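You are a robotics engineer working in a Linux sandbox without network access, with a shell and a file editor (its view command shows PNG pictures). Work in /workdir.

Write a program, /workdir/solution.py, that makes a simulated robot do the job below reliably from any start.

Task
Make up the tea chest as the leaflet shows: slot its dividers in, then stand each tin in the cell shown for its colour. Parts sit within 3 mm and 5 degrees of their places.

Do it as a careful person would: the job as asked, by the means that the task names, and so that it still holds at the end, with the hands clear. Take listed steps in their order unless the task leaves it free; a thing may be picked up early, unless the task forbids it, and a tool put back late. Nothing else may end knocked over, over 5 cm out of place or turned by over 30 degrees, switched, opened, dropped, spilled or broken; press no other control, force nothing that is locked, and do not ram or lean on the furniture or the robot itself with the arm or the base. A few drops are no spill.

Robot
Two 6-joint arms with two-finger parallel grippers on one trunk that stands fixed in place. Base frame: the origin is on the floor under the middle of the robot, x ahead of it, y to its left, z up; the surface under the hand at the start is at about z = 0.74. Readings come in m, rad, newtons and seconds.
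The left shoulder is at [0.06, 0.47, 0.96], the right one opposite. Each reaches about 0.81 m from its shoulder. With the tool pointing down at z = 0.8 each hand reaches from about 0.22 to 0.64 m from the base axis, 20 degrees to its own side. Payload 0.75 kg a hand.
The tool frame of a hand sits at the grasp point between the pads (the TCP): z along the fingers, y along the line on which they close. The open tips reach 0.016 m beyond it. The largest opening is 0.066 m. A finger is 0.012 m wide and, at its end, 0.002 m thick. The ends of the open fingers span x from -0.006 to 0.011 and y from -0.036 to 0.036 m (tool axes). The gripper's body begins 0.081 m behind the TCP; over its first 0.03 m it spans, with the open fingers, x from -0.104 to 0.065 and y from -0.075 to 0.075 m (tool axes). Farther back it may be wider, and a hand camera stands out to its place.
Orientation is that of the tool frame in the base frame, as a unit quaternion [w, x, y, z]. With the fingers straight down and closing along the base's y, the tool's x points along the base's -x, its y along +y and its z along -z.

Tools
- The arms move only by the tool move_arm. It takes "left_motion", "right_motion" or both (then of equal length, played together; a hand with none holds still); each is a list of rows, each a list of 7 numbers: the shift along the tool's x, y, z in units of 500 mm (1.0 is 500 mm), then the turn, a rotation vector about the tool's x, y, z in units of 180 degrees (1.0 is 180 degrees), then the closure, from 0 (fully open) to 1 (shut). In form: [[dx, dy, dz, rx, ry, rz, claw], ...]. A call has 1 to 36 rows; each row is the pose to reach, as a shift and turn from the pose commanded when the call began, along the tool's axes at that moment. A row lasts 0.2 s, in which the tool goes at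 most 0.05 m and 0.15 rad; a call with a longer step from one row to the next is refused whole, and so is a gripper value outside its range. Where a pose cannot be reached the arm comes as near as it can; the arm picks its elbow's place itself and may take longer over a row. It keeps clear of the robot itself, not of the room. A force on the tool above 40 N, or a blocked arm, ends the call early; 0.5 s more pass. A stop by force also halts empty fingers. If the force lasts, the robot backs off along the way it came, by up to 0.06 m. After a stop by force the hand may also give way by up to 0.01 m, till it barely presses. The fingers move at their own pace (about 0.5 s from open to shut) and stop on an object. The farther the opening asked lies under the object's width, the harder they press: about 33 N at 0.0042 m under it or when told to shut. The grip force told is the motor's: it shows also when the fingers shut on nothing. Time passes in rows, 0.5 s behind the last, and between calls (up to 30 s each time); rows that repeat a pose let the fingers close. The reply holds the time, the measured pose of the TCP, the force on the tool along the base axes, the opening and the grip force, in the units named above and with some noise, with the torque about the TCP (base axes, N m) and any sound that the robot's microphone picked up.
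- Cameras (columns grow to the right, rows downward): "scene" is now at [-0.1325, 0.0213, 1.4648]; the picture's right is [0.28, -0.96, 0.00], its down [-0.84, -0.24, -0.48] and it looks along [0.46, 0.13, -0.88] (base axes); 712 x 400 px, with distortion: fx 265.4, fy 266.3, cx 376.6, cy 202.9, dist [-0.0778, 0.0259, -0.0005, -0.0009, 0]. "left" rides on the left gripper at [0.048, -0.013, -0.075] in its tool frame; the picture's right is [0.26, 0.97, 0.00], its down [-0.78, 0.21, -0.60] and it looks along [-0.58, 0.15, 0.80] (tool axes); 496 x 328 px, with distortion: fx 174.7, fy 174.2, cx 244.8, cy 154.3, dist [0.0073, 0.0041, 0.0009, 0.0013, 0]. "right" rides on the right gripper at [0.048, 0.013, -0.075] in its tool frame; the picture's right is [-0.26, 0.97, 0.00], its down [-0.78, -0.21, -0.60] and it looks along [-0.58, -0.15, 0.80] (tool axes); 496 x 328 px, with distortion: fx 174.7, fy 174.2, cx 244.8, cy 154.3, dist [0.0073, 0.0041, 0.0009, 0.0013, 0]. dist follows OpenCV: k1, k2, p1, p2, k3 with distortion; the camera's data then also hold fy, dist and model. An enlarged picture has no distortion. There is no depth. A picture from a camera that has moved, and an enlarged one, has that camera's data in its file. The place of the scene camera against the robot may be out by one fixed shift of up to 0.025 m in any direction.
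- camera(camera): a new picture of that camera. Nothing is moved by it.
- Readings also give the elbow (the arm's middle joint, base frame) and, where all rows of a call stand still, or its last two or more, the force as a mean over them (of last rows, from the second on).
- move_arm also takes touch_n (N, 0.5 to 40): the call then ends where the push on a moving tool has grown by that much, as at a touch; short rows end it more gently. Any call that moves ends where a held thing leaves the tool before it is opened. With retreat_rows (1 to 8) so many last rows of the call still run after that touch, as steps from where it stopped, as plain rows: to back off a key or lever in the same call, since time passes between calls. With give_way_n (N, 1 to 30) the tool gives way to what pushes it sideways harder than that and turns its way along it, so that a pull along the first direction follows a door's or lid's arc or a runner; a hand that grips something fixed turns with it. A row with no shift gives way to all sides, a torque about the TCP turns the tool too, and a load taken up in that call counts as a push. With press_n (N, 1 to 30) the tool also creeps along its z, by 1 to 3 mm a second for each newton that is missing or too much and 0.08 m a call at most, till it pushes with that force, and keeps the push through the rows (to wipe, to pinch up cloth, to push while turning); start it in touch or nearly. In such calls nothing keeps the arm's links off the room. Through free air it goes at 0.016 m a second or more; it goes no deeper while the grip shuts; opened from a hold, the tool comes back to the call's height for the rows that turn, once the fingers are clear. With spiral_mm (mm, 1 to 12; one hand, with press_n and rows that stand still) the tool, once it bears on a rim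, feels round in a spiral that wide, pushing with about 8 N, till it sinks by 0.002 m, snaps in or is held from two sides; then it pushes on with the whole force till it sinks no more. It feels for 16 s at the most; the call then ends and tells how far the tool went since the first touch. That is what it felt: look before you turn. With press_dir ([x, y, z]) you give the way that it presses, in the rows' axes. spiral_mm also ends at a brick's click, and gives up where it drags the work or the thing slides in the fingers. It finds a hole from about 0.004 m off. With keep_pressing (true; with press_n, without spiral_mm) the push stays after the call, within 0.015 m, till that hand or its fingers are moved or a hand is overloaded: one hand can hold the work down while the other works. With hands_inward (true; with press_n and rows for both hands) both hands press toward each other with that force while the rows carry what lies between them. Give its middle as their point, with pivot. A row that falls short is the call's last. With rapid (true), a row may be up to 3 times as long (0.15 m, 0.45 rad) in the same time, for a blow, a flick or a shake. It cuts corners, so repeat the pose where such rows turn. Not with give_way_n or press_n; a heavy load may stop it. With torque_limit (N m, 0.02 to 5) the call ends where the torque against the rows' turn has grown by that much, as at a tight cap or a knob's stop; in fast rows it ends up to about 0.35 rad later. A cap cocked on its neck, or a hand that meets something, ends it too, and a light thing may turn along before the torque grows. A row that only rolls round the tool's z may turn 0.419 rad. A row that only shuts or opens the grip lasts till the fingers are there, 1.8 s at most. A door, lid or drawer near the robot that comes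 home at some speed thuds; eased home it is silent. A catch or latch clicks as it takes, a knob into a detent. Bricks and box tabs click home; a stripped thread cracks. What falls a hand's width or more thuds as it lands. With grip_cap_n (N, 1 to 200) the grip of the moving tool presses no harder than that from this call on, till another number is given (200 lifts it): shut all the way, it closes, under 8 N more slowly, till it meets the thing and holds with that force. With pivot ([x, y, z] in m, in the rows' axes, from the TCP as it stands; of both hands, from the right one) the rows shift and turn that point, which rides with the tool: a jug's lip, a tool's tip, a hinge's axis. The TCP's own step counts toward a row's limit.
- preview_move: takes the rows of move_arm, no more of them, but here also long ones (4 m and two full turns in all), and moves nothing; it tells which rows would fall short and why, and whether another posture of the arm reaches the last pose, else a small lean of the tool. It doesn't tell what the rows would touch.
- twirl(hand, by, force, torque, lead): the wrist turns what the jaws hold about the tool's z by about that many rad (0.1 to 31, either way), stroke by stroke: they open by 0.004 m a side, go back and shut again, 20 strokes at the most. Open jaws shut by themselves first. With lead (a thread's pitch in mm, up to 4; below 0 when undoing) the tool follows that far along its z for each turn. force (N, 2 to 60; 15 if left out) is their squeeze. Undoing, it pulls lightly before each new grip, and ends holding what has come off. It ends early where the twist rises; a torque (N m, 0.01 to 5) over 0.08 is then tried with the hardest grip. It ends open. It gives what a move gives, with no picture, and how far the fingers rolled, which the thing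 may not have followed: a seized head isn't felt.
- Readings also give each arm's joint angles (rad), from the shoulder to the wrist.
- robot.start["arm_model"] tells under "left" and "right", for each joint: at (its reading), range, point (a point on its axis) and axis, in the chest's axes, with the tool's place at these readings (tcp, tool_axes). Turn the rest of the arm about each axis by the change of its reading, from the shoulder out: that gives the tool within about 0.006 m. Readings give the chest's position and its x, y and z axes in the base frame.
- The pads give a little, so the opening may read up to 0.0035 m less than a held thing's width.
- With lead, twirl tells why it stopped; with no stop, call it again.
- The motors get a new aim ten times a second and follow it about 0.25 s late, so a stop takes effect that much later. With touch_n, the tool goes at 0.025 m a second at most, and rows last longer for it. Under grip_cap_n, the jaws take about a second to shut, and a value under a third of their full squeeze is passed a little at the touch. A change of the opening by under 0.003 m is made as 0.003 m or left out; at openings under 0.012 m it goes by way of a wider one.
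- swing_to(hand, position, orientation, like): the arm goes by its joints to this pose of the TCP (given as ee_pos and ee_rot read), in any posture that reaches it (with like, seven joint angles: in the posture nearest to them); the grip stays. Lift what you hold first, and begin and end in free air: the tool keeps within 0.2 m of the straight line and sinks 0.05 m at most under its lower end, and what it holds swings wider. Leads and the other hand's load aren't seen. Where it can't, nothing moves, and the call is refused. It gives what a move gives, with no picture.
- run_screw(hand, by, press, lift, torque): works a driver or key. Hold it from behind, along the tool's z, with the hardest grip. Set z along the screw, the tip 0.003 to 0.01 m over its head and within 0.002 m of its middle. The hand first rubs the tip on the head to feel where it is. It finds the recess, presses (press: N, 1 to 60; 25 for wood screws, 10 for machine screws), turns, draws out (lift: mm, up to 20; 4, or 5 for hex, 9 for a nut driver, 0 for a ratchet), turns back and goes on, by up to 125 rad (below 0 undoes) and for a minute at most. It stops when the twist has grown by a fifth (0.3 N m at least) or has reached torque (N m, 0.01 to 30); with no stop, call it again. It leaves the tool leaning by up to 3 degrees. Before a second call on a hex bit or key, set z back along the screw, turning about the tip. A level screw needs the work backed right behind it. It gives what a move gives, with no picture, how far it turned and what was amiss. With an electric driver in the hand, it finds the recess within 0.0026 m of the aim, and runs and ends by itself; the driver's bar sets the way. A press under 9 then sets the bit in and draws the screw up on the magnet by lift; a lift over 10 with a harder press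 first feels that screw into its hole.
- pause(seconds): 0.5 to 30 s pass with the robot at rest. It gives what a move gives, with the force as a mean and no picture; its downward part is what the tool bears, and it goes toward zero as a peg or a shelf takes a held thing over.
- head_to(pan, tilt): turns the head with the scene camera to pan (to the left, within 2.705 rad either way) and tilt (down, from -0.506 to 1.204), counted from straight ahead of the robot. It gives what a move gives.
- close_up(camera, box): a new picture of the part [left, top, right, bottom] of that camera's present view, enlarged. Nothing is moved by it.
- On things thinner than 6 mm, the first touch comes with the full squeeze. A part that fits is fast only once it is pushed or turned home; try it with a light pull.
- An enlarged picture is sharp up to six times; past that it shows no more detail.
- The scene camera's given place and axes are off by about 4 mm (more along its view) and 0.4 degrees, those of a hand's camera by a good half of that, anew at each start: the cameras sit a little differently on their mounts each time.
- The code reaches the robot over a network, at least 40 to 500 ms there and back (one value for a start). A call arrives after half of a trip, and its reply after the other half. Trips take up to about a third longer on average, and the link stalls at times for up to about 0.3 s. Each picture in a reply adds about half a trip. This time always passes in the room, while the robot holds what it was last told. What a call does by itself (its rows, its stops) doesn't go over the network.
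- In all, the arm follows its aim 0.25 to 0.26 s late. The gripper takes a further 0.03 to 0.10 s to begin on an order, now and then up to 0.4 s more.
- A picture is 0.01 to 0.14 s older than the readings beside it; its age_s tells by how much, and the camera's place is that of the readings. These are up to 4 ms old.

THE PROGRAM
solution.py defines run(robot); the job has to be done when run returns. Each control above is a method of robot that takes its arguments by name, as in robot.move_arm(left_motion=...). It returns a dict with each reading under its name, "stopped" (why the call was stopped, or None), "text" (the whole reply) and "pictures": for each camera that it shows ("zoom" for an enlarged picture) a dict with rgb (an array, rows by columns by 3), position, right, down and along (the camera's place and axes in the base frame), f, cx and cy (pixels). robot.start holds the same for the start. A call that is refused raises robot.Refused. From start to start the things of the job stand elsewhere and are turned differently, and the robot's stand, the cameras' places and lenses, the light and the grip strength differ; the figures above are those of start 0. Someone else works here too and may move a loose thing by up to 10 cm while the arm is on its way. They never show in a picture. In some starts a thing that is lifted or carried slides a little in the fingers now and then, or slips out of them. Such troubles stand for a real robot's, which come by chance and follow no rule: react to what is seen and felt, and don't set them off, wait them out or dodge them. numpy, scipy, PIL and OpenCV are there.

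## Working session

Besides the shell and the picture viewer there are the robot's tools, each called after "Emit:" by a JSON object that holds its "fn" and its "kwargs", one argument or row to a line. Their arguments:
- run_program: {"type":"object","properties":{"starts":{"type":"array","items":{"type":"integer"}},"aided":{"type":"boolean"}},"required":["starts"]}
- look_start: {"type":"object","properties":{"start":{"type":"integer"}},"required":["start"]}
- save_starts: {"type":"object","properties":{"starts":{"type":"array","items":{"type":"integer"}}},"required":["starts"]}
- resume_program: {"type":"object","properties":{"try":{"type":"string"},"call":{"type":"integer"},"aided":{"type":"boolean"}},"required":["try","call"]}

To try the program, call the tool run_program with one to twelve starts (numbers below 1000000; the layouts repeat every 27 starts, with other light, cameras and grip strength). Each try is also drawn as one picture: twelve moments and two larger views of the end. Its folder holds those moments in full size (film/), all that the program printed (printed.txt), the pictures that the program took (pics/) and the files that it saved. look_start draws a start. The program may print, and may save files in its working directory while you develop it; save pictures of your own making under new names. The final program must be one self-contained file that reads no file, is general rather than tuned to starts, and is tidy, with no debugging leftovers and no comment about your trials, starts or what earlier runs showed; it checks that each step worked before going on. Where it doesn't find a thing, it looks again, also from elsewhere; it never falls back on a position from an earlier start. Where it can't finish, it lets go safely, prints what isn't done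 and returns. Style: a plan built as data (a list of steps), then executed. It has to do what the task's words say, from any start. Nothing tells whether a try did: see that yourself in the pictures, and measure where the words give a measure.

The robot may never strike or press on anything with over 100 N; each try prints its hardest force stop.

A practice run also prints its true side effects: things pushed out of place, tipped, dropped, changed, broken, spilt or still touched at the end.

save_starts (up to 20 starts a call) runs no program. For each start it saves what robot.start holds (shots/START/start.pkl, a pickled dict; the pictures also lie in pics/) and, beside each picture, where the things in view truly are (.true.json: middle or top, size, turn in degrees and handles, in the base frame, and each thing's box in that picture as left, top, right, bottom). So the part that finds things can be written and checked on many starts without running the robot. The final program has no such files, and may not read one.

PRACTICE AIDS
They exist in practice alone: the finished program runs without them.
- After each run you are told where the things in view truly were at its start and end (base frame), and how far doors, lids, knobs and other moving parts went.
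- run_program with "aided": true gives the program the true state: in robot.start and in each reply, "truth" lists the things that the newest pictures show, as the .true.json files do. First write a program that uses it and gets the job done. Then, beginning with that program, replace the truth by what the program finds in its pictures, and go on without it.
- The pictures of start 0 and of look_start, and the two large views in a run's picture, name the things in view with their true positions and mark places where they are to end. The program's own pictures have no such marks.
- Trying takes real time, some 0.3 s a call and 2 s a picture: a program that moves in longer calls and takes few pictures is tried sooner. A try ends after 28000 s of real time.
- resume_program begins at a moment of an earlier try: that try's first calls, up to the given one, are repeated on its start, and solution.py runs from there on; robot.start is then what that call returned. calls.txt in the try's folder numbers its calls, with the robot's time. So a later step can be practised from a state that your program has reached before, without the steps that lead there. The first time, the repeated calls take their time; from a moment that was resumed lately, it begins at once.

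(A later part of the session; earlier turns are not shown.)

```bash
cd /workdir && cat src/f_plan.py
```

```text
# ---------------------------------------------------------------- choosing grasps

Hold = namedtuple("Hold", "pose cost")

# An arm's way with a part; it closes in with the fingers that far open, from the side that back points to.
Leg = namedtuple("Leg", "cost arm hold source target opening back", defaults=[None] * 6)

# The holds in which a part is put in, those that only get it up from where it fell, those for a hand that has to
# pass it on; the turns about its z that leave it alike, and how much the fingers open to let it go.
Handling = namedtuple("Handling", "holds makeshifts passing spins play")

LEANS = np.array([0, 10, 20, 29, 37, 46]) * DEG
ALL_ROUND = np.arange(24) * 15 * DEG
CARRY = FLOOR + TIN_H + 0.024
MEETING = np.array([0.35, 0, TABLE + 0.23])
ATTITUDES = Rotation.from_quat(np.random.default_rng(0).normal(size=(4000, 4))).as_matrix()


def hold_with(point, axes, cost):
    """A part's pose in the tool frame, with the pads at that point of it and the tool's axes as given."""
    return Hold(Pose(point - axes @ PAD, axes).inv(), cost)


def hold_at(point, lean, cost=0.0, heading=0.0):
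    return hold_with(np.array(point), hand_axes(heading, lean), cost + (lean / (20 * DEG)) ** 2)


def divider_handling(shape, offsets):
    holds = [hold_at((x, 0, BOARD_H - 0.014), lean, cost) for x, cost in offsets for lean in LEANS[:5]]
    end, spots = shape.length / 2 - 0.012, [-0.082, -0.034, -0.022, 0.022, 0.034, 0.082]
    spots = [x for x in spots if abs(x) < end]
    borders = [((x, 0, z), inward) for x in spots for z, inward in ((BOARD_H - 0.012, 0), (0.012, np.pi))]
    borders += [((-side * end, 0, BOARD_H / 2), side * np.pi / 2) for side in (-1, 1)]
    by_faces = [hold_with(np.array(point), hand_axes(0, inward + lean), 1 + 2 * lean ** 2)
                for point, inward in borders for lean in np.arange(-2, 3) * 25 * DEG]
    by_edges = [hold_with(np.array([x, depth, BOARD_H / 2]), turn(X * np.pi / 2) @ hand_axes(heading, lean),
                          cost + 10 * abs(x) + 12 * lean ** 2)
                for x in spots for depth, cost in ((0.004, 1), (-MM, 2)) for heading in (0, np.pi)
                for lean in np.arange(-3, 4) * 12 * DEG]
    passing = [hold for hold in by_faces if hold.pose.inv()(PAD)[2] < 0.6 * BOARD_H]
    return Handling(holds, by_faces + by_edges, passing, (0, np.pi), 0.012)


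def chest_handling():
    x, y, z = (CHEST_L - WALL) / 2, (CHEST_W - WALL) / 2, RIM - 0.011
    walls = [((k * PITCH, side * y, z), 0, abs(k) / 2) for k in (-1.5, -0.5, 0.5, 1.5) for side in (-1, 1)]
    walls += [((side * x, k * PITCH, z), np.pi / 2, 1) for k in (-0.5, 0.5) for side in (-1, 1)]
    holds = [hold_at(point, lean, cost, heading + back)
             for point, heading, cost in walls for back in (0, np.pi) for lean in LEANS[:3]]
    return Handling(holds, [], [], (0,), 0.015)


def tin_handling():
    holds = [hold_at((min(0.012 * np.tan(lean) - 0.5 * MM, 0.006), 0, TIN_H - depth), lean, cost)
             for depth, cost in ((0.017, 0), (0.0125, 0.7)) for lean in LEANS]
    makeshifts = [hold_with(np.array([0.004 * np.sin(lean), 0, height]), hand_axes(0, lean), 1 + cost)
                  for height, cost in ((0.016, 0), (0.028, 0.3), (0.05, 1)) for lean in wrap(ALL_ROUND)
                  if abs(lean) > 80 * DEG or height > 0.02 and abs(lean) > 40 * DEG]
    return Handling(holds, makeshifts, holds, ALL_ROUND, 0.009)


HANDLING = {LONG: divider_handling(LONG, [(-0.015, 0), (0.015, 0), (-0.035, 0.7), (0.035, 0.7)]),
            SHORT: divider_handling(SHORT, [(-0.022, 0), (0.024, 0.2), (-0.031, 0.7), (0.036, 0.7)]),
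            CHEST: chest_handling(), **dict.fromkeys(TINS.values(), tin_handling())}


def span(shape, hold):
    """How far apart the fingers stand on a part that is held so."""
    return WALL + MM if shape is CHEST else np.ptp(shape.hull[:, np.abs(hold.R[1]).argmax()])


def spun(pose, angle):
    return pose @ Pose(R=turn(Z * angle))


def carried(shape, pose):
    """The pose of a part lifted to where it passes over everything."""
    return pose.shifted(Z * max(TABLE + CARRY - pose(shape.hull)[:, 2].min(), 0))


def stance(arm, shape, pose, hold, obstacles, opening=None, margin=1.0, spins=None):
    """The easiest of a part's like poses for the arm to hold it in, with its cost."""
    best, points = (np.inf, None), hand_points(opening or span(shape, hold) + HANDLING[shape].play)
    options = [spun(pose, spin) for spin in (HANDLING[shape].spins if spins is None else spins)]
    for option in sorted(options, key=lambda option: arm.chain.stretch(option @ hold.inv())):
        low, high = option @ hold.inv(), carried(shape, option) @ hold.inv()
        cost = arm.strain(high, margin) if abs(low.R[2, 1]) < 0.2 and low.R[2, 2] < -0.55 else np.inf
        if cost < best[0] and np.isfinite(arm.strain(low, margin)):
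            room = min(clearance(tool(points), obstacles) for tool in (low, high)) + 0.003 * (1 - margin)
            if room > MM and cost + 4 * MM / room < best[0]:
                best = cost + 4 * MM / room, option
    return best


def best_leg(arms, shape, source, target, obstacles, contents=()):
    """The easiest way for one arm to take an upright part, with its contents, from source to target."""
    handling, best = HANDLING[shape], Leg(np.inf)
    in_cell = isinstance(shape, Tin) and FLOOR / 2 < source.p[2] - TABLE < RIM - 0.01
    opening = min(span(shape, handling.holds[0].pose) + (handling.play if in_cell else 0.021), WIDEST)
    for hold in sorted(handling.holds, key=lambda hold: hold.cost):
        if contents and clearance((source @ hold.pose.inv())(hand_points(opening)), contents) < 0.003:
            continue
        for arm in arms:
            if hold.cost < best.cost:
                taking, start = stance(arm, shape, source, hold.pose, obstacles, opening)
                if hold.cost + taking < best.cost:
                    leaving, end = stance(arm, shape, target, hold.pose, obstacles)
                    if hold.cost + taking + leaving < best.cost:
                        best = Leg(hold.cost + taking + leaving, arm, hold.pose, start, end, opening, Z)
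    return best


def head_on_room(tool, opening, obstacles):
    """The least room that the hand has while it closes in along its fingers."""
    points = hand_points(opening)
    return min(clearance(tool(points - Z * back), obstacles) for back in (0.004, 0.02, 0.045, 0.08))


def meeting(giver, taker, shape, hold, target, obstacles):
    """The pose in which one hand best holds a part up for the other, and that one's leg from there."""
    handling, part = HANDLING[shape], Pose(MEETING)
    opening = min(span(shape, handling.holds[0].pose) + 0.021, WIDEST)
    giving, pairs = [Body(hand_shape(span(shape, hold) + handling.play), part @ hold.inv())], []
    holds = [Hold(pose, cost + stance(taker, shape, target, pose, obstacles)[0]) for pose, cost in handling.holds]
    for own, cost in [hold for hold in holds if hold.cost < 12] or [(pose, cost + 5) for pose, cost in handling.passing]:
        rooms = [(head_on_room(spun(part, spin) @ own.inv(), opening, giving), spin) for spin in handling.spins]
        pairs += [(cost + 0.04 / room, own, spin) for room, spin in rooms if room > 0.007]
    best = None, Leg(np.inf)
    for cost, own, spin in sorted(pairs, key=lambda pair: pair[0])[:10]:
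        tools = {giver: hold.inv(), taker: spun(Pose(), spin) @ own.inv()}
        astray = sum(np.linalg.norm(ATTITUDES @ (tool(arm.chain.wrist) - shape.centre)
                                    - [-0.03, 0.25 * arm.chain.shoulder[1], 0.15], axis=1) ** 2 for arm, tool in tools.items())
        for k in np.argsort(astray)[:12]:
            offer = Pose(MEETING - ATTITUDES[k] @ shape.centre, ATTITUDES[k])
            total = cost + 50 * astray[k] + sum(arm.strain(offer @ tool @ Pose(-Z * back)) / 2
                                                for arm, tool in tools.items() for back in (0, 0.1))
            if total < best[1].cost:
                best = offer, Leg(total, taker, own, spun(offer, spin), target, opening, -(offer @ tools[taker]).R[:, 2])
    return best


def rescue_leg(arms, shape, source, target, obstacles):
    """The easiest way to get a part up from however it lies, in a hold from which it can go on."""
    handling, options = HANDLING[shape], []
    for hold, spin in product(handling.holds + handling.makeshifts, handling.spins):
        part = spun(source, spin)
        tool, opening = part @ hold.pose.inv(), span(shape, hold.pose) + 0.013
        if tool.R[2, 2] < -np.cos(52 * DEG) and tool(hand_points(opening))[:, 2].min() > TABLE - 0.003:
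            room = head_on_room(tool, opening, obstacles)
            for arm in arms if room > MM else ():
                cost = max(arm.strain(pose) for pose in (tool, tool @ Pose(-Z * 0.07), tool.shifted(Z * 0.07)))
                cost += hold.cost + 4 * MM / room + 4 * tool.R[2, 1] ** 2
                options.append(Leg(cost, arm, hold.pose, part, target, opening, -tool.R[:, 2]))
    best, tried = Leg(np.inf), set()
    for leg in sorted(options, key=lambda leg: leg.cost):
        if leg.cost + 3 < best.cost and (leg.arm, leg.hold) not in tried and len(tried) < 30:
            tried.add((leg.arm, leg.hold))
            onward = stance(leg.arm, shape, target, leg.hold, obstacles)[0]
            if onward == np.inf and isinstance(shape, Tin) and any(leg.hold is hold.pose for hold in handling.holds):
                onward = 8.0
            for taker in arms:
                if onward == np.inf and taker is not leg.arm:
                    onward = meeting(leg.arm, taker, shape, leg.hold, target, obstacles)[1].cost
            best = min(best, leg._replace(cost=leg.cost + onward / 3), key=lambda leg: leg.cost)
    return best


def free_spots(arms, near, obstacles, count=3):
    """Clear places on the table that these arms reach with ease."""
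    spots = GRID[40:170:5, 60:380:5].reshape(-1, 3)
    room = np.min([shape.distance(pose.inv()(spots + Z * height))
                   for shape, pose in obstacles for height in (0.015, 0.06)], axis=0)
    far = np.max([np.linalg.norm((spots - arm.chain.shoulder)[:, :2], axis=1) for arm in arms], axis=0)
    cost = np.maximum(far, 0.5) + 0.15 * np.linalg.norm(spots - near, axis=1) - 0.7 * np.minimum(room, 0.075)
    chosen = []
    for k in np.argsort(cost):
        if room[k] > TIN_R + 0.02 and all(np.linalg.norm(spots[k] - spot.p) > 0.06 for spot in chosen):
            chosen.append(Pose(spots[k]))
        if len(chosen) == count:
            break
    return chosen


def first_leg(arms, shape, source, target, obstacles):
    """The way straight to the target or, where that is too hard, the way to a stop on the table."""
    best = best_leg(arms, shape, source, target, obstacles)
    if best.cost > 5.5 and isinstance(shape, Tin):
        for first in arms:
            for second in arms:
                for spot in free_spots((first, second), target.p, obstacles):
                    leg = best_leg([first], shape, source, spot, obstacles)
                    if leg.cost + 2 < best.cost:
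                        total = leg.cost + 2 + best_leg([second], shape, spot, target, obstacles).cost
                        best = leg._replace(cost=total) if total < best.cost else best
    return best


def hardship(arms, shape, place, chests):
    """For each pose of the chest, how hard the place in it is to reach."""
    handling = HANDLING[shape]
    spins = (np.arange(4) * 90 + [[30], [45], [60]]).ravel() * DEG if isinstance(shape, Tin) else handling.spins
    raised = place.shifted(Z * (CARRY - place.p[2]))
    wrists = np.array([(spun(raised, spin) @ hold.pose.inv())(arms[0].chain.wrist)
                       for hold in handling.holds for spin in spins])
    costs = np.repeat([hold.cost for hold in handling.holds], len(spins))
    shoulders = np.array([[chest.inv()(arm.chain.shoulder) for arm in arms] for chest in chests])
    stretch = np.linalg.norm(shoulders[:, :, None] - wrists, axis=3)
    return (costs + reach_cost(stretch)).min((1, 2))


def chest_shift(arms, chest, tasks, contents, obstacles):
    """A short way to draw the chest to where all tasks (arms, shape, place) are within easy reach."""
    steps = np.arange(-8, 9) * 0.014
    moves = np.stack(np.meshgrid(steps, steps, np.arange(-6, 7) * 8 * DEG), -1).reshape(-1, 3)
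    chests = [chest.turned(Z * angle).shifted((dx, dy, 0)) for dx, dy, angle in moves]
    far, angle = np.hypot(moves[:, 0], moves[:, 1]), np.abs(moves[:, 2])
    cost = far / 0.015 + angle / (12 * DEG) + 10 * ((far > 0.045) | (angle > 25 * DEG))
    for hands, shape, place in tasks:
        hard = hardship(hands, shape, place, chests)
        cost += 0.2 * hard + 3 * np.maximum(hard - (4 if isinstance(shape, Tin) else 2), 0)
    staying = cost[len(cost) // 2]
    shell = np.vstack([box_points(np.array([-CHEST_L, CHEST_L, -CHEST_W, CHEST_W, z, z]) / 2, 0.008) for z in (0.03, 0.08)])
    room = min(0.012, clearance(chest(shell), obstacles) - MM)
    for k in np.argsort(cost)[:600]:
        way = [chest.towards(chests[k], share) for share in np.linspace(0.15, 1, 7)]
        if cost[k] < staying and all(clearance(pose(shell), obstacles) > room for pose in way):
            leg = best_leg(arms, CHEST, chest, chests[k], obstacles, contents)
            if leg.arm and all(clearance((pose @ leg.hold.inv())(hand_points(WALL)), obstacles) > 0.004 for pose in way):
                return leg
    return None
```

```bash
cd /workdir && cat src/g_lookout.py
```

```text
# ---------------------------------------------------------------- keeping track of the table

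WORK_AREA = box_points(np.array([0.17, 0.72, -0.55, 0.55, TABLE, TABLE + TIN_H]), 1)
WHOLE_TABLE = box_points(np.array([0.17, 0.8, -0.8, 0.8, TABLE, TABLE + TIN_H]), 1)
LEAFLET_AREA = box_points(np.array([0.58, 0.85, -0.42, 0.52, TABLE, TABLE + 0.28]), 1)
DIVIDERS = ("long divider", "first short divider", "second short divider", "third short divider")
DIVIDER_PLACES = [Pose(Z * FLOOR)] + [Pose((x, 0, FLOOR), turn(Z * np.pi / 2)) for x in (-PITCH, 0, PITCH)]
SLOTS = {name: body.pose for name, body in zip(DIVIDERS, RACKED)}
SHAPES = {"chest": CHEST, **{name: body.shape for name, body in zip(DIVIDERS, RACKED)},
          **{colour + " tin": shape for colour, shape in TINS.items()}}

# A pose as one picture shows it, with the doubt that is left of it.
Sight = namedtuple("Sight", "pose doubt")


def level(pose, height=0.0):
    return on_table(pose.p[0], pose.p[1], pose.yaw, height)


def squared(shape, hold):
    """A part's pose in the tool frame, brought square between the pads."""
    across = hold.R[:, np.abs(hold.R[1]).argmax()]
    hold = hold.turned(np.cross(across, Y) * np.sign(across[1]), PAD)
    return hold.shifted(-Y * hold(shape.centre)[1])


def seated(shape, local, slack=0.0):
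    """Whether a part is well within its tolerance, given its pose against its place."""
    askew = 0 if isinstance(shape, Tin) else wrap(local.yaw, np.pi)
    off = np.linalg.norm(local(shape.centre) - shape.centre)
    return off < 2.4 * MM + slack and max(abs(askew), local.tilt) < 4 * DEG


def begun(shape, local):
    """Whether a part is well on its way in, given its pose against its place."""
    askew = 0 if isinstance(shape, Tin) else wrap(local.yaw, np.pi)
    return np.hypot(*local.p[:2]) < 0.007 and local.p[2] < 0.028 and max(abs(askew), local.tilt) < 9 * DEG


def at_rest(shape, pose):
    """A pose that was found freely, laid on the table where it nearly is; a tilted tin is rolled till its y is level."""
    if isinstance(shape, Tin) and abs(pose.R[2, 2]) < 0.98:
        pose = spun(pose, np.arctan2(pose.R[2, 1], pose.R[2, 0]))
    upward = pose.R[:, np.abs(pose.R[2]).argmax()]
    laid = pose.turned(np.cross(upward, Z) * np.sign(upward[2]), pose(shape.centre))
    height = laid(shape.hull)[:, 2].min() - TABLE
    return laid.shifted(-Z * height) if abs(height) < 0.004 and abs(upward[2]) > np.cos(4 * DEG) else pose


def match(name, views, movers, freedoms, others=(), riders=(), least=0.42):
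    """The fit of these bodies to the pictures; trouble if they don't show there."""
    fit = Fitter(views, movers, freedoms, others, riders).run()
    if fit.score < least or fit.count < 20:
        raise Trouble(f"the {name} is not where it was expected")
    return fit


class Lookout:
    """What stands where, as the cameras have shown it."""

    def __init__(self, robot):
        self.robot = robot
        self.arms = [Arm(robot, "left"), Arm(robot, "right")]
        self.mend, self.wide, self.latest, self.close_view, self.chest = Pose(), None, None, None, None
        self.loose, self.fitted, self.places = {}, {}, dict(zip(DIVIDERS, DIVIDER_PLACES))

    def inside(self, chest, kind=object):
        return [Body(shape, chest @ pose) for shape, pose in self.fitted.values() if isinstance(shape, kind)]

    def others(self, *but):
        return [body for name, body in self.loose.items() if name not in but] + [PLATE]

    def everything(self, *but):
        return self.others(*but) + [Body(CHEST, self.chest)] + self.inside(self.chest)

    def partner(self, arm):
        return self.arms[1 - self.arms.index(arm)]

    def missing(self):
        """The parts that are neither in their places nor in a hand."""
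        return [name for name in self.places if name not in [*self.fitted, *(arm.held for arm in self.arms)]]

    def racked(self):
        """The dividers that are taken to be in their stand."""
        stand = self.loose["stand"].pose
        return [name for name in DIVIDERS
                if name in self.loose and self.loose[name].pose.gap(stand @ SLOTS[name])[0] < 0.012]

    # ------------------------------------------------------------ the scene camera

    def overhead(self, points):
        """An enlarged picture of these points from the scene camera, without the robot's own parts."""
        box = self.wide.box(self.mend.inv()(points))
        view = View(self.robot.close_up(camera="scene", box=box)["pictures"]["zoom"], self.mend)
        view.blank(box_points(np.array([0, 0.18, -0.6, 0.6, 0.83, 0.835]), 1))
        for arm in self.arms:
            if not arm.resting:
                view.blank_arm(arm)
        return view

    def clear_view(self):
        for arm in self.arms:
            arm.park()
        if self.wide is None:
            self.robot.head_to(pan=0.0, tilt=0.9)
            self.wide = View(self.robot.camera(camera="scene")["pictures"]["scene"])
        self.latest = Survey(self.overhead(WORK_AREA))
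        return self.latest

    def sight_chest(self, view, chest, freedoms, others=(), least=0.45):
        movers = [Body(CHEST, chest)] + self.inside(chest, Blocks)
        fit = match("chest", [view], movers, freedoms, [*others, *self.others()], self.inside(chest, Tin), least)
        return Sight(fit.move @ chest, fit.narrow(freedoms))

    def find_chest(self, survey):
        """The chest as the scene camera sees it, turned the way that it was last known to be."""
        found, eye = survey.chest().pose, survey.view.pose.p
        if self.chest is not None and abs(wrap(found.yaw - self.chest.yaw)) > np.pi / 2:
            found = spun(found, np.pi)
        for pose in (found,) if self.chest is None else (found, self.chest):
            ray = unit(pose.p - eye) * (0.02 if self.chest is None else MM)
            rough = np.vstack([anywhere(pose.p, 0.002, 0.2 * DEG), along_table(pose.p, 0.005, 2 * DEG), slides(ray)])
            fine = np.vstack([anywhere(pose.p, 0.002, 0.3 * DEG), slides(ray / 3)])
            with suppress(Trouble):
                pose = self.sight_chest(survey.view, pose, rough).pose
                view = self.overhead(pose(CHEST.hull * 1.2))
                pose = self.sight_chest(view, pose, fine, least=0.55).pose
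                view.pose, self.close_view = level(pose) @ pose.inv() @ view.pose, view
                return pose
        raise Trouble("the chest is not in view")

    def find_leaflet(self):
        survey = Survey(self.overhead(LEAFLET_AREA))
        found = survey.leaflet()
        if found.score > 0.3:
            self.loose["leaflet"] = Body(LEAFLET, found.pose)
        return survey

    def find_stand(self, survey):
        """Finds the stand with the dividers that are still in it, near where it last stood."""
        names, yaws, allowed = DIVIDERS, np.arange(0, 360, 4) * DEG, True
        if "stand" in self.loose:
            names, last = self.racked(), self.loose["stand"].pose
            yaws, allowed = last.yaw + np.arange(-40, 41, 4) * DEG, np.linalg.norm(GRID - last.p, axis=2) < 0.14
        racked = {name: Body(SHAPES[name], SLOTS[name]) for name in names}
        found = survey.stand(racked.values(), yaws, allowed)
        if found.score > 0.3:
            self.loose["stand"] = Body(STAND, found.pose)
        if "stand" not in self.loose:
            raise Trouble("the dividers are not in view")
        self.loose.update(zip(racked, moved(racked.values(), self.loose["stand"].pose)))

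    def find_tins(self, survey):
        leaflet = self.loose["leaflet"].pose
        allowed = LEAFLET.distance(leaflet.inv()(GRID.reshape(-1, 3))).reshape(GRID.shape[:2]) > 0.018
        for name in set(self.missing()) - set(DIVIDERS):
            shape, tracker = SHAPES[name], Tracker(survey, SHAPES[name])
            colour, pose = survey.tin(shape.shade, allowed)
            score, pose = tracker.sweep(pose, 0.035)
            if name in self.loose and tracker.sweep(self.loose[name].pose, 0.003).score > score - 0.05 or colour < 0.15:
                continue
            pose, sunk = tracker.lowered(pose, 0), tracker.lowered(pose, FLOOR)
            cell = min(self.chest(CELLS), key=lambda cell: np.linalg.norm(cell - sunk.p)) + Z * FLOOR
            self.loose[name] = Body(shape, Pose(cell) if np.linalg.norm(cell - sunk.p) < PITCH / 2 else pose)

    def survey(self):
        """Finds the chest and, roughly, everything that is not in it yet."""
        survey = self.clear_view()
        self.chest = level(self.find_chest(survey))
        self.find_leaflet()
        self.find_tins(survey)
        survey.view.blank(self.chest(CHEST.hull))
        self.find_stand(survey)

    def read_leaflet(self):
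        self.clear_view()
        survey = self.find_leaflet()
        if "leaflet" not in self.loose:
            raise Trouble("the leaflet is not in view")
        layout, miss = survey.layout(self.loose["leaflet"].pose)
        if miss > 0.55:
            raise Trouble("the leaflet cannot be read")
        self.places.update({colour + " tin": Pose(cell + Z * FLOOR) for colour, cell in zip(layout, CELLS)})

    # ------------------------------------------------------------ parts that are not held

    def sight_stand(self, view, blur):
        group = ["stand"] + self.racked()
        freedoms = np.vstack([blur, along_table(self.loose["stand"].pose.p, 0.005, 2 * DEG)])
        move = match("stand", [view], [self.loose[name] for name in group], freedoms, self.everything(*group)).move
        self.loose.update(zip(group, moved([self.loose[name] for name in group], move)))

    def sight_loose(self, view, name, blur, least, hands=()):
        """Mends a loose part's pose by a picture; blur is the doubt about the camera's pose."""
        shape, pose = self.loose[name]
        along, across, _ = pose.R.T
        play = slides(X * 0.005, Y * 0.005)
        if name in DIVIDERS:
            play = np.vstack([slides(along * 2 * MM, across * 0.4 * MM),
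                              swivels(pose.p, along * 1.5 * DEG, Z * 0.4 * DEG)])
        if pose.tilt > 3 * DEG or pose.p[2] > TABLE + FLOOR + 0.005:
            play = anywhere(pose(shape.centre), 2 * MM, 2 * DEG)
        around = [*self.everything(name), *hands]
        fit = match(name, [view], [Body(shape, pose)], np.vstack([blur, play]), around, least=least)
        self.loose[name] = Body(shape, fit.move @ pose)
        return self.loose[name].pose

    def pinpoint(self, name):
        """Makes sure by an enlarged picture that a part stands where it is taken to."""
        shape, pose = self.loose[name]
        blur = anywhere(pose.p, MM, 0.2 * DEG)
        view = self.overhead(pose(shape.centre) + CUBE * (0.105 if name in DIVIDERS else 0.035))
        if name in self.racked():
            self.sight_stand(view, blur)
        self.sight_loose(view, name, blur, 0.48)

    def sight_placed(self, view, name, chest):
        """The pose against its place of a part that is in it, or nearly."""
        shape, place = SHAPES[name], chest @ self.places[name]
        along, across, _ = place.R.T
        play = np.vstack([slides(along * 0.5 * MM, across * 0.4 * MM, Z * 2.5 * MM), swivels(place.p, across * 1.5 * DEG)])
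        if name not in DIVIDERS:
            play = slides(X * 2 * MM, Y * 2 * MM)
        freedoms = np.vstack([play, anywhere(place.p, 0.2 * MM, 0.2 * DEG)])
        around = [Body(CHEST, chest)] + moved([body for other, body in self.fitted.items() if other != name], chest)
        return place.inv() @ match(name, [view], [Body(shape, place)], freedoms, around, least=0.36).move @ place

    def review(self, name):
        """Books a part that the last survey shows in its place as fitted or, if it is not quite home, as loose."""
        shape, place = SHAPES[name], self.chest @ self.places[name]
        self.fitted.pop(name, None)
        lid = place(ring(0.012, TIN_H))
        if name not in DIVIDERS and max(TINS, key=lambda colour: self.latest.share(colour, lid)) != shape.shade:
            raise Trouble(f"the {name} is not in its cell")
        local = self.sight_placed(self.close_view, name, self.chest)
        self.loose[name] = Body(shape, place @ local)
        if seated(shape, local):
            self.fitted[name] = Body(self.loose.pop(name).shape, self.places[name])

    def inspect(self, names):
        """Looks these parts over with the hands clear."""
        self.survey()
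        for name in names:
            with suppress(Trouble):
                self.review(name)

    def locate(self, name):
        """Makes sure where a part is, after a survey: where it was last seen, in its place, in its slot or elsewhere."""
        shape, place = SHAPES[name], self.chest @ self.places[name]
        if name in self.loose and not begun(shape, place.inv() @ self.loose[name].pose):
            with suppress(Trouble):
                return self.pinpoint(name)
        with suppress(Trouble):
            return self.review(name)
        if name in DIVIDERS:
            self.loose[name] = Body(shape, self.loose["stand"].pose @ SLOTS[name])
            with suppress(Trouble):
                return self.pinpoint(name)
        self.loose.pop(name, None)
        self.search(name)

    def vantages(self):
        """Surveys from one place after another."""
        yield self.clear_view()
        for arm, heading in product(self.arms, (0, 1)):
            for pose in list(self.viewpoints(arm, np.array([0.35, arm.chain.shoulder[1] / 2, TABLE + 0.15])))[heading::2][:1]:
                self.partner(arm).park()
                arm.travel(pose)
                yield Survey(arm.look())
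        self.clear_view()
        yield Survey(self.overhead(WHOLE_TABLE))

    def search(self, name):
        """Finds a part however it lies, by its colour."""
        for survey in self.vantages():
            for point in Tracker(survey, SHAPES[name], self.everything()).patches():
                with suppress(Trouble):
                    return self.examine(name, point)
        raise Trouble(f"the {name} is nowhere in view")

    def examine(self, name, point):
        """Works out how a part lies near a point, from the scene camera and a hand's."""
        shape, known = SHAPES[name], self.everything()
        self.clear_view()
        views = [self.overhead(point + CUBE * (shape.radius + 0.06))]
        for arm in sorted(self.arms, key=lambda arm: np.linalg.norm(arm.chain.shoulder - point)):
            for pose in list(self.viewpoints(arm, point + Z * 0.02))[:3 - len(views)]:
                self.partner(arm).park()
                arm.travel(pose)
                views.append(arm.look())
        poses = likely_poses([Tracker(Survey(view), shape, known) for view in views], point)
        poses += [pose.turned(pose.R[:, 0] * np.pi, pose(shape.centre)) for pose in poses]
        fits = []
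        for pose in poses:
            blocks = [anywhere(pose(shape.centre), 0.003, 5 * DEG)] + [slides(*np.eye(3) * 1.5 * MM)] * len(views)
            freedoms, *sways = apart(blocks)
            fits.append(Fitter(views, [Body(shape, pose)], freedoms, known, sways=sways).run())
        best = likeliest(fits)
        if fits[best].score < 0.4 or fits[best].count < 40:
            raise Trouble(f"the {name} is not there")
        self.loose[name] = Body(shape, at_rest(shape, fits[best].move @ poses[best]))

    # ------------------------------------------------------------ the part in the fingers

    def sight_held(self, arm, own, outer, shared, around, loose):
        """Sets how the part sits in the fingers; gives the twist that mends what the outer views were aligned by.

        Outer are views from elsewhere, each with the doubt about its pose; shared is a doubt that they all have.
        A loose part may have slid or swung in the fingers since it was last seen.
        """
        shape, pad, (x, y, z) = SHAPES[arm.held], arm.tool(PAD), arm.tool.R.T
        slide, swing = (3 * MM, 4 * DEG) if loose else (MM, 2 * DEG)
        play = np.vstack([slides(x * slide, y * 0.5 * MM, z * slide),
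                          swivels(pad, x * 0.4 * DEG, y * swing, z * 0.25 * DEG)])
        views = [view for view, _ in outer] + [own]
        blocks = [shared, play] + [doubt for _, doubt in outer] + [slides(*np.eye(3) * 0.3 * MM)]
        common, freedoms, *sways = apart(blocks)
        sways = [sway - common for sway in sways[:-1]] + sways[-1:]
        order = -1 if isinstance(shape, Tin) else 1
        poses, fits = [], []
        for angle, drop in product((0, -10 * DEG, 10 * DEG), (0, 0.014, 0.007)):
            poses.append(arm.tool @ squared(shape, arm.hold.turned(Y * angle, PAD).shifted(-drop * arm.tool.R[2])))
            fits.append(Fitter(views[::order], [Body(shape, poses[-1])], freedoms, around, sways=sways[::order]).run())
            if fits[-1].score > (0.48 if loose else 0.36) or fits[0].count < 40:
                break
        best = likeliest(fits)
        if fits[best].score < 0.33:
            if fits[0].count < 40:
                return np.zeros(6)
            raise Trouble(f"the {arm.held} does not show in the fingers")
        arm.hold = arm.tool.inv() @ fits[best].move @ poses[best]
        return fits[best].amounts[:len(shared)] @ shared

    def check_hold(self, arm):
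        """Finds how the part sits in the fingers, away from the chest."""
        own = arm.look()
        arm.check_grip()
        scene = self.overhead(arm.tool.p + CUBE * 0.105)
        doubt = anywhere(arm.tool.p, 1.5 * MM, 0.3 * DEG)
        self.sight_held(arm, own, [(scene, doubt)], 0 * doubt, self.everything(), True)

    def observe(self, arm, place, loose=False):
        """Finds how the part sits in the fingers, and gives its place as this hand sees it."""
        own, watcher = arm.look(), self.partner(arm)
        arm.check_grip()
        held = Body(SHAPES[arm.held], arm.tool @ arm.hold)
        region = np.vstack([pose(held.shape.hull) + 0.015 * step for pose in (held.pose, self.chest @ place) for step in CUBE])
        nudge, sights = along_table(self.chest.p, 0.003, 1 * DEG), []
        with suppress(Trouble):
            scene, blur = self.overhead(np.vstack([region, self.chest(CHEST.hull)])), anywhere(self.chest.p, 0.6 * MM, 0.15 * DEG)
            sights.append((scene, self.sight_chest(scene, self.chest, np.vstack([blur, nudge]), [held], 0.55)))
            self.chest, nudge = level(sights[0][1].pose), nudge / 8
        if not watcher.resting:
            with suppress(Trouble):
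                side, blur = watcher.look(region), anywhere(region.mean(0), 0.0025, 0.4 * DEG)
                side.blank_arm(arm)
                sights.insert(0, (side, self.sight_chest(side, self.chest, blur, [held])))
        chest = (arm.bias or Pose()) @ self.chest
        doubt = np.vstack([anywhere(arm.tool.p, 1.2 * MM, 0.25 * DEG) * (0.5 if arm.bias else 1), nudge])
        try:
            chest, doubt = self.sight_chest(own, chest, doubt, [held], 0.4)
        except Trouble:
            if not (sights and arm.bias):
                raise
        for view, sight in sights:
            view.pose = chest @ sight.pose.inv() @ view.pose
        shared = np.vstack([doubt, slides(X * 0.5 * MM, Y * 0.5 * MM, unit(chest.p - own.pose.p) * 1.2 * MM)])
        around = [Body(CHEST, chest)] + self.inside(chest) + self.others()
        outer = [(view, sight.doubt) for view, sight in sights]
        chest = twisted(chest, self.sight_held(arm, own, outer, shared, around, loose))
        arm.bias = chest @ self.chest.inv()
        return chest @ place

    # ------------------------------------------------------------ getting the hands' bearings

    def viewpoints(self, arm, point):
        """Poses from which a hand's camera has a point in clear view from different sides."""
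        away = point - arm.chain.shoulder
        for swing, slant in ((-40, 35), (0, 12), (45, 35), (0, 48)):
            for extra in range(0, 40, 4):
                heading = np.arctan2(away[1], away[0]) + swing * DEG
                angle = (slant + extra) * DEG
                pose = arm.facing(point, heading, angle, 0.2 / np.cos(angle))
                if arm.strain(pose) < 3 and pose.p[0] > 0.16:
                    yield pose
                    break

    def label_side(self, view, chest):
        """Evidence that the label is on the chest's -y wall (above 0) or on its +y wall (below 0)."""
        evidence = 0.0
        for side in (-1, 1):
            points = chest([(x, side * CHEST_W / 2, 0.026) for x in (-0.08, -0.06, 0.06, 0.08, -0.03, -0.01, 0.01, 0.03)])
            pixels, rays = view.project(points), unit(points - view.pose.p)
            reach = cast(view.pose.p, rays, [Body(CHEST, chest)] + self.others())[0]
            seen = view.shows(pixels) & (reach > np.linalg.norm(points - view.pose.p, axis=1) - 0.002)
            if -side * (rays @ chest.R[:, 1]).mean() > 0.2 and seen[:4].sum() > 1 and seen[4:].sum() > 2:
                redness = tone(view.sample(pixels) + 4)[:, 0]
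                greener = np.median(redness[:4][seen[:4]]) - np.median(redness[4:][seen[4:]])
                evidence -= side * np.clip(greener / 0.12 - 1, -1, 1)
        return evidence

    def take_bearings(self):
        """Looks at the chest with all cameras, and works out their errors and those of the joints' readings."""
        self.chest, self.mend = None, Pose()
        survey = self.clear_view()
        first = self.find_chest(survey)
        self.chest, sights = level(first), []
        evidence = self.label_side(survey.view, first)
        for arm in self.arms:
            for pose in list(self.viewpoints(arm, self.chest.p + Z * 0.03)):
                arm.travel(pose)
                view = arm.look()
                known = sum(sight[0] is arm for sight in sights)
                if not known:
                    arm.find_mount(view)
                roll = swivels(arm.tool.p, arm.tool.R[:, 2] * (1.5 if known else 5) * DEG)
                freedoms = np.vstack([anywhere(arm.tool.p, 0.004 if known else 0.01, 1.3 * DEG), roll])
                fit = Fitter([view], [Body(CHEST, self.chest)], freedoms).run(seeds=500, keep=6)
                if fit.score > 0.55 and fit.count > 100:
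                    evidence += self.label_side(view, fit.move @ self.chest)
                    sights.append((arm, arm.q, arm.tool.inv() @ fit.move @ self.chest))
                    self.reconcile(first, sights)
            arm.park()
        if any(sum(sight[0] is arm for sight in sights) < 2 for arm in self.arms) or self.reconcile(first, sights) > 3:
            raise Trouble("the hands' cameras do not agree on where the chest is")
        if abs(evidence) < 0.5:
            raise Trouble("the chest's label is not in view")
        self.mend = self.chest @ first.inv()
        self.chest = spun(self.chest, 0 if evidence > 0 else np.pi)
        if self.find_chest(self.clear_view()).gap(self.chest)[0] > 0.004:
            raise Trouble("the chest was moved while the cameras looked at it")

    def reconcile(self, first, sights):
        """Sets the joints' offsets and the chest's pose that suit all sights best; gives the worst miss."""
        likely = np.tile([0.01, 0.01, 0.01, 0.025, 0.025, 0.08], 2)

        def misses(x):
            chest, out = on_table(*x[12:]), []
            for arm, q, in_hand in sights:
                seen = arm.chain.forward(q + x[:12].reshape(2, 6)[self.arms.index(arm)])[0] @ in_hand
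                out += [(seen.p - chest.p) / (0.6 * MM), turn_vector(seen.R @ chest.R.T) / (0.25 * DEG)]
            return np.r_[x[:12] / likely, (x[12:14] - first.p[:2]) / 0.015, wrap(x[14] - first.yaw) / (0.6 * DEG),
                         np.concatenate(out)]

        start = np.r_[self.arms[0].offsets, self.arms[1].offsets, self.chest.p[:2], self.chest.yaw]
        result = least_squares(misses, start, x_scale=0.01)
        self.arms[0].offsets, self.arms[1].offsets = result.x[:12].reshape(2, 6)
        self.chest = on_table(*result.x[12:])
        return np.abs(result.fun[15:]).max()
```

```bash
cd /workdir && cat src/h_job.py src/i_steps.py
```

```text
# ---------------------------------------------------------------- the work of the hands

class Job(Lookout):
    """The things that can be done on the table."""

    # ------------------------------------------------------------ taking and carrying

    def go(self, arm, goal):
        """Brings one arm to a pose over the table, the other one being out of the way."""
        self.partner(arm).park()
        arm.bias = None
        points, leaflet = hand_points(WIDEST), self.loose["leaflet"]
        if any(clearance(pose(points), [leaflet]) < 0.004 for pose in arm.route(goal)[:-1]):
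            for end in (arm.tool, goal):
                arm.travel(arm.within_reach(end.shifted(leaflet.pose.R[:, 1] * -0.07)))
        arm.travel(goal)

    def bring(self, arm, pose):
        """Carries the held part to above a pose."""
        self.go(arm, arm.within_reach(carried(SHAPES[arm.held], pose) @ arm.hold.inv()))

    def hover(self, shape, leg):
        """Brings the open hand to where it is to close in from."""
        arm, goal = leg.arm, leg.source @ leg.hold.inv()
        lowest = max(TABLE + CARRY, leg.source(shape.hull)[:, 2].max() + 0.025)
        rise = max(0.055, lowest - goal(hand_points(WIDEST))[:, 2].min())
        arm.claw = 0.0
        self.go(arm, arm.within_reach(goal.shifted(leg.back * rise / leg.back[2])))

    def close_on(self, name, part, leg):
        """Brings the fingers round a part and shuts them."""
        arm, shape, goal = leg.arm, SHAPES[name], part @ leg.hold.inv()
        arm.follow(goal.shifted(leg.back * 0.02), goal.shifted(leg.back * 0.006), pace=0.005)
        arm.follow(goal, pace=0.003, free=leg.back[2] == 1)
        if np.linalg.norm(arm.tool.p - goal.p) > 0.007:
            raise Trouble(f"the fingers did not get round the {name}")
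        arm.grip(0.0)
        arm.held, arm.width, arm.source = name, span(shape, leg.hold), part
        arm.hold = leg.hold if shape is CHEST else squared(shape, arm.tool.inv() @ part)
        arm.check_grip()

    def grasp(self, name, leg, hands=()):
        """Closes in on a part, looking at it twice on the way, and grips it."""
        arm, shape = leg.arm, SHAPES[name]
        self.loose[name] = Body(shape, leg.source)
        view, blur = arm.look(), anywhere(arm.tool.p, 1.2 * MM, 0.3 * DEG)
        if name in self.racked():
            self.sight_stand(view, blur)
        goal = self.sight_loose(view, name, blur, 0.33, hands) @ leg.hold.inv()
        proud = min(((leg.source(shape.hull) - goal(PAD)) @ leg.back).max(), 0.028)
        arm.grip(leg.opening)
        arm.follow(*[goal.shifted(leg.back * gap) for gap in (0.045, proud + 0.012)], pace=0.008)
        self.close_on(name, self.sight_loose(arm.look(), name, blur / 2, 0.33, hands), leg)
        del self.loose[name]

    def take(self, name, leg):
        """Grips a part, and lifts it unless it only has to be set right."""
        self.hover(SHAPES[name], leg)
        self.grasp(name, leg)
        if not self.under_way(leg.arm):
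            self.lift(leg.arm)

    def hand_over(self, giver, offer, leg):
        """Passes the held part to the other hand in the air."""
        name, taker = giver.held, leg.arm
        giver.rise(max(MEETING[2] - giver.tool.p[2], 0.01))
        giver.travel(offer @ giver.hold.inv())
        self.check_hold(giver)
        leg = leg._replace(source=giver.tool @ giver.hold @ offer.inv() @ leg.source)
        goal, taker.claw = leg.source @ leg.hold.inv(), 0.0
        taker.travel(goal.shifted(leg.back * 0.12))
        taker.follow(goal.shifted(leg.back * 0.065))
        try:
            self.grasp(name, leg, [giver.hand])
        finally:
            self.loose.pop(name, None)
            spare = giver if taker.held else taker
            spare.held = None
            spare.grip(WIDEST if spare is taker else giver.width + HANDLING[SHAPES[name]].play)
            spare.back_off(0.08)
        giver.park()
        self.check_hold(taker)

    def under_way(self, arm):
        return begun(SHAPES[arm.held], (self.chest @ self.places[arm.held]).inv() @ arm.tool @ arm.hold)

    def lift(self, arm):
        """Lifts the part a little to try the hold, and then to where it passes over everything."""
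        name, taken, source = arm.held, arm.hold, arm.source
        arm.rise(0.02, pace=0.004, free=False)
        self.check_hold(arm)
        part, slid = arm.tool @ arm.hold, np.linalg.norm(arm.hold.inv()(PAD) - taken.inv()(PAD))
        if slid > 0.006 or taken.gap(arm.hold)[1] > 7 * DEG and source.tilt < 3 * DEG:
            self.release_at(arm, part.shifted(Z * (source.p - part.p)))
            raise Trouble(f"the {name} slid in the fingers")
        arm.rise(carried(SHAPES[name], part).p[2] - part.p[2])

    def let_go(self, arm):
        arm.grip(arm.width + HANDLING[SHAPES[arm.held]].play)
        arm.held = None
        arm.rise(0.025, pace=0.005, free=False)
        arm.rise(0.03)

    def release_at(self, arm, pose):
        """Lowers the held part till it stands at a pose, and leaves it there."""
        arm.follow(pose.shifted(-Z * MM) @ arm.hold.inv(), pace=0.002, free=False)
        self.loose[arm.held] = Body(SHAPES[arm.held], pose)
        self.let_go(arm)

    def set_down(self, arm, spot):
        self.bring(arm, spot)
        self.check_hold(arm)
        arm.follow(spot.shifted(Z * 0.014) @ arm.hold.inv())
        self.release_at(arm, spot)

    def put_aside(self, arm):
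        """Stands the held part on a clear spot of the table or, where its hold forbids that, lays it back."""
        shape, obstacles = SHAPES[arm.held], self.everything()
        waist = np.linspace(-X, X, 12) * shape.hull[:, 0].max() + Z * 0.025
        for spot in free_spots([arm], arm.tool.p, obstacles, count=12):
            spins = [spin for spin in ALL_ROUND if clearance(spun(spot, spin)(waist), obstacles) > 0.012]
            pose = stance(arm, shape, spot, arm.hold, obstacles, margin=0.5, spins=spins)[1]
            if pose:
                return self.set_down(arm, pose)
        if arm.source(shape.hull)[:, 2].min() > TABLE + CARRY:
            raise Trouble(f"there is no room to put the {arm.held} down")
        self.set_down(arm, arm.source)

    def shift_chest(self):
        """Draws the chest along the table to where the places still empty can be reached; tells whether it did."""
        tasks = []
        for name in self.missing():
            hands = [arm for arm in self.arms if name not in self.racked() or
                     hardship([arm], SHAPES[name], Pose(), [self.loose[name].pose])[0] < 4]
            tasks.append((hands or self.arms, SHAPES[name], self.places[name]))
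        if all(hardship(*task, [self.chest])[0] < (7 if isinstance(task[1], Tin) else 4) for task in tasks):
            return False
        leg = chest_shift(self.arms, self.chest, tasks, self.inside(self.chest), self.others())
        if leg:
            arm = leg.arm
            self.hover(CHEST, leg)
            doubt = np.vstack([anywhere(arm.tool.p, 1.2 * MM, 0.3 * DEG), along_table(self.chest.p, MM, 0.3 * DEG)])
            chest = self.sight_chest(arm.look(), self.chest, doubt).pose
            arm.grip(leg.opening)
            try:
                self.close_on("chest", chest, leg)
                arm.follow(leg.target @ self.chest.inv() @ arm.tool, pace=0.004, free=False)
                self.chest = leg.target
            finally:
                arm.held, arm.width = "chest", WALL
                self.let_go(arm)
            self.survey()
        return bool(leg)

    def fetch(self, name):
        """Picks a part up, by way of a stop on the table where no arm reaches both it and its place."""
        for attempt in range(4):
            self.survey()
            self.locate(name)
            if name in self.fitted:
                return None
            shape, source = self.loose[name]
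            free = [arm for arm in self.arms if not arm.held]
            errand = (free, shape, source, self.chest @ self.places[name], self.everything(name))
            leg = Leg(np.inf)
            if source.tilt < 8 * DEG:
                leg = first_leg(*errand)
                if attempt == 0 and leg.cost > 14 and self.shift_chest():
                    continue
            if not leg.arm:
                leg = rescue_leg(*errand)
            if not leg.arm:
                break
            self.take(name, leg)
            if leg.target.p[2] > TABLE + FLOOR / 2:
                return leg.arm
            self.set_down(leg.arm, leg.target)
        raise Trouble(f"no arm has a clear way to bring the {name} to its place")

    # ------------------------------------------------------------ putting in

    def post_watcher(self, arm, place):
        """Brings the free hand to where its camera sees the side of the part that is to go in there."""
        watcher, point = self.partner(arm), place.p + Z * 0.04
        busy = cKDTree(np.vstack([(pose @ arm.hold.inv())(hand_points(WIDEST)) for pose in (place, carried(SHAPES[arm.held], place))]))
        toward, options = np.sign(point[1] - watcher.chain.shoulder[1]), []
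        for heading, slant, distance in product(np.arange(30, 151, 15) * DEG, (62 * DEG, 52 * DEG), (0.28, 0.34, 0.42)):
            pose = watcher.facing(point, toward * heading, slant, distance)
            cost, points = watcher.strain(pose), pose(hand_points(WIDEST))
            if np.isfinite(cost) and clearance(points, self.everything(), 0.03) > 0.025 and busy.query(points)[0].min() > 0.06:
                edge_on = abs(hand_axes(toward * heading)[:, 0] @ place.R[:, 0])
                options.append((cost + 5 * edge_on ** 2 + 10 * distance - 3 * slant, pose))
        if options:
            watcher.claw = 0.0
            watcher.travel(min(options, key=lambda option: option[0])[1])

    def press_home(self, arm, home):
        """Pushes the part straight down from where it is; tells whether it got to its seat."""
        for share in (0.3, 0.4, 0.6, 1.0):
            goal = Pose(arm.tool.p + Z * share * (home.p[2] - MM - arm.tool.p[2]), home.R)
            arm.follow(goal, pace=0.003, free=False)
            if arm.tool.p[2] - goal.p[2] > 0.0045:
                return False
        return True

    def slot(self, arm, place):
        """Lowers one end of the divider into its groove, then the other, and pushes it home."""
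        length, end = SHAPES[arm.held].length, np.sign(arm.hold.inv()(PAD)[0])
        corner, rise = X * end * length / 2, np.sqrt(length * 0.6 * MM)
        aside, askew, push, swept, stuck = np.zeros(3), 0.0, 2.3 * MM, False, 0

        def tool(depth, gap, tilt=rise / length):
            """The near corner that deep in its groove, that far from the groove's back, the far one raised."""
            shift = X * end * (0.5 * MM - gap - max(depth, 0) * tilt) + Z * (BOARD_H - depth)
            return seat @ Pose().turned(Y * end * tilt + Z * askew, corner).shifted(shift) @ arm.hold.inv()

        self.post_watcher(arm, self.chest @ place)
        for number in range(18):
            seat = self.observe(arm, place, loose=number == 0)
            near, far = (seat.inv() @ arm.tool @ arm.hold)([corner, -corner])
            near_depth, far_depth = BOARD_H - near[2], BOARD_H - far[2]
            if min(near_depth, far_depth) > BOARD_H - 2 * MM:
                return
            if stuck > 3:
                break
            if near_depth < -0.025:
                arm.follow(tool(-0.015, 1.5 * MM))
            elif stuck % 2 and min(near_depth, far_depth) < 0.016:
                arm.rise(max(near_depth, far_depth) + 0.014, pace=0.003, free=False)
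                aside, askew, push, swept, stuck = np.zeros(3), 0.0, 2.3 * MM, False, stuck + 1
            elif near_depth < 1.8 * MM or abs(near[1]) > 1.3 * MM and near_depth < 0.008:
                if near_depth > -0.003:
                    aside[:2] -= 0.6 * (near - corner + X * end * MM)[:2]
                    arm.follow(tool(-0.012, 1.5 * MM), pace=0.004, free=False)
                for depth, free in ((-0.003, True), (0.004, False)):
                    arm.follow(tool(depth, 1.5 * MM).shifted(seat.R @ aside), pace=0.002, free=free)
            elif far_depth < 1.8 * MM:
                on_rim, steep = far_depth > -MM, near_depth - far_depth > 1.6 * rise
                if on_rim and abs(far[0]) < length / 2 + 0.8 * MM and not swept and not steep:
                    for share in (0.7, 1.6):
                        askew = share * end * np.copysign(max(abs(far[1]), MM), far[1]) / length
                        arm.follow(tool(rise + 0.0045, -push), pace=0.001, free=False)
                    askew, swept = askew / 4, True
                    continue
                if on_rim:
                    push, swept = min(push + 0.7 * MM, 4.5 * MM), False
                    arm.follow(tool(0.0055, 0), pace=0.003, free=False)
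                arm.follow(tool(0.005, -push), tool(rise + 0.0045, -push), pace=0.001, free=False)
            else:
                askew = 0.0
                arm.follow(tool(0.7 * max(near_depth, far_depth) + 0.3 * min(near_depth, far_depth), 0.5 * MM, 0),
                           pace=0.002, free=False)
                stuck += not self.press_home(arm, tool(BOARD_H, 0.5 * MM, 0))
        raise Trouble(f"the {arm.held} does not go in")

    def lower(self, arm, place):
        """Lowers the tin into its cell; where it meets an edge, lifts it, looks and tries a little aside."""
        def tool(height):
            return seat.shifted(Z * height + aside) @ arm.hold.inv()

        for aside in np.array([(0, 0, 0), (0, 0, 0), (1, 1, 0), (-1, -1, 0), (1, -1, 0), (-1, 1, 0), (0, 0, 0)]) * MM:
            seat = self.observe(arm, place, loose=True)
            height = (seat.inv() @ arm.tool @ arm.hold).p[2]
            if height < 0.008:
                return self.centre(arm, seat)
            arm.follow(tool(np.clip(height, BOARD_H + 0.011, BOARD_H + 0.03)), tool(BOARD_H + 0.011), pace=0.007)
            arm.follow(tool(BOARD_H + 0.004), pace=0.003)
            arm.follow(tool(BOARD_H - 0.007), pace=0.002, free=False)
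            if arm.tool.p[2] - tool(BOARD_H - 0.007).p[2] > 0.0035 or not self.press_home(arm, tool(0.005)):
                arm.rise(tool(BOARD_H + 0.015).p[2] - arm.tool.p[2], pace=0.005, free=False)
                if self.partner(arm).resting:
                    self.post_watcher(arm, seat)
        raise Trouble(f"the {arm.held} does not go in")

    def centre(self, arm, seat):
        """Stands the tin on the floor of its cell, again and again till it is in the middle."""
        aside = np.zeros(3)
        for near_enough in np.linspace(0.7, 1.4, 8) * MM:
            for height in (0.005, -0.5 * MM):
                arm.follow(seat.shifted(aside + Z * height) @ arm.hold.inv(), pace=0.002, free=False)
            miss = ((arm.tool @ arm.hold)(Tin.centre) - seat(Tin.centre)) * [1, 1, 0]
            if np.linalg.norm(miss) < near_enough:
                return
            aside = 0.8 * aside - 0.5 * miss

    def confirm(self, arm, name):
        """Checks with the hand's camera that the part sits in its place."""
        arm.grip(WIDEST)
        view, part = arm.look(), Body(SHAPES[name], self.chest @ self.places[name])
        chest = self.sight_chest(view, self.chest, anywhere(arm.tool.p, 1.5 * MM, 0.3 * DEG), [part]).pose
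        if not seated(part.shape, self.sight_placed(view, name, chest), slack=MM):
            raise Trouble(f"the {name} is not seated")
        self.fitted[name] = Body(part.shape, self.places[name])

    def line_up(self, arm, place):
        """Brings the held part to above its place, by way of the other hand if need be; gives the arm and the pose."""
        name, shape, obstacles = arm.held, SHAPES[arm.held], self.everything()
        for _ in range(3):
            target = stance(arm, shape, place, arm.hold, obstacles, margin=0.2)[1]
            if target:
                self.bring(arm, target)
                return arm, target
            offer, leg = meeting(arm, self.partner(arm), shape, arm.hold, place, obstacles)
            if not leg.arm or leg.arm.held:
                break
            self.hand_over(arm, offer, leg)
            arm = leg.arm
        self.put_aside(arm)
        raise Trouble(f"the {name} cannot go in as it was held")

    def put_in(self, name):
        arm = next((arm for arm in self.arms if arm.held == name), None) or self.fetch(name)
        if name in self.fitted:
            return
        place = self.chest @ self.places[name]
        if self.under_way(arm):
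            spin = (place.inv() @ arm.tool @ arm.hold).yaw
            target = spun(place, np.pi * round(spin / np.pi) if name in DIVIDERS else spin)
        else:
            arm, target = self.line_up(arm, place)
        (self.slot if name in DIVIDERS else self.lower)(arm, self.chest.inv() @ target)
        self.let_go(arm)
        self.confirm(arm, name)

    # ------------------------------------------------------------ when something has gone wrong

    def lift_hands(self):
        for arm in self.arms:
            if not arm.resting:
                with suppress(Trouble):
                    arm.check_grip()
                if arm.held and self.under_way(arm) and (arm.tool @ arm.hold).p[2] < TABLE + FLOOR + 0.006:
                    self.let_go(arm)
                if not arm.held and arm.claw == 1:
                    arm.grip(min(arm.opening + 0.012, WIDEST))
                arm.rise(max(0.002, TABLE + CARRY + TIN_H - arm.tool.p[2]), pace=0.006, free=False)

    def recover(self):
        """Gets the hands clear and, if one still holds a part, looks at the table afresh."""
        self.lift_hands()
        if any(arm.held for arm in self.arms):
            self.survey()

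    def stand_down(self):
        """Leaves both hands empty and out of the way."""
        self.recover()
        for arm in self.arms:
            if arm.held:
                self.put_aside(arm)
            arm.park()
# ---------------------------------------------------------------- the plan

# Where a step is needed, the steps after it have to wait for it.
Step = namedtuple("Step", "title action arguments needed")
TRIES, ROUNDS = 5, 3

PREPARATION = [Step("find the chest", Job.take_bearings, (), True),
               Step("read the leaflet", Job.read_leaflet, (), True),
               Step("find the dividers and the tins", Job.survey, (), True),
               Step("bring the chest within reach", Job.shift_chest, (), False)]
STAND_DOWN = Step("take the hands away", Job.stand_down, (), False)


def slotting(job):
    """The leaflet's steps for the dividers that are not in yet, the long one first."""
    return [Step(f"slot in the {name}", Job.put_in, (name,), True) for name in DIVIDERS if name not in job.fitted]


def filling(job):
    """The leaflet's steps for the tins that are not in yet, those with the cells hardest to reach first."""
    tins = sorted((name for name in job.places if name not in [*DIVIDERS, *job.fitted]),
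                  key=lambda name: -hardship(job.arms, SHAPES[name], job.places[name], [job.chest])[0])
    return [Step(f"stand the {name} in its cell", Job.put_in, (name,), False) for name in tins]


STAGES = [(slotting, Step("look the dividers over", Job.inspect, (DIVIDERS,), False)),
          (filling, Step("look the tins over", Job.inspect, ([colour + " tin" for colour in TINS],), False))]


def attempt(job, step):
    """Does a step, trying it again after trouble; tells whether it worked."""
    for number in range(TRIES):
        try:
            if number:
                job.recover()
            step.action(job, *step.arguments)
            return True
        except (Trouble, job.robot.Refused) as trouble:
            reason = trouble
    print(f"Could not {step.title}: {reason}.")
    if step is not STAND_DOWN:
        attempt(job, STAND_DOWN)
    return False


def carry_out(job, steps):
    """Does the steps in turn; tells whether all that are needed worked."""
    return all(attempt(job, step) or not step.needed for step in steps)


def run(robot):
    job = Job(robot)
    if not carry_out(job, PREPARATION):
        print("Not done: no divider and no tin has been put in.")
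        return
    for steps, check in STAGES:
        for _ in range(ROUNDS):
            if steps(job):
                carry_out(job, steps(job) + [check])
        if steps(job):
            print("Not done: " + "; ".join(step.title for step in slotting(job) + filling(job)) + ".")
            break
    attempt(job, STAND_DOWN)
```

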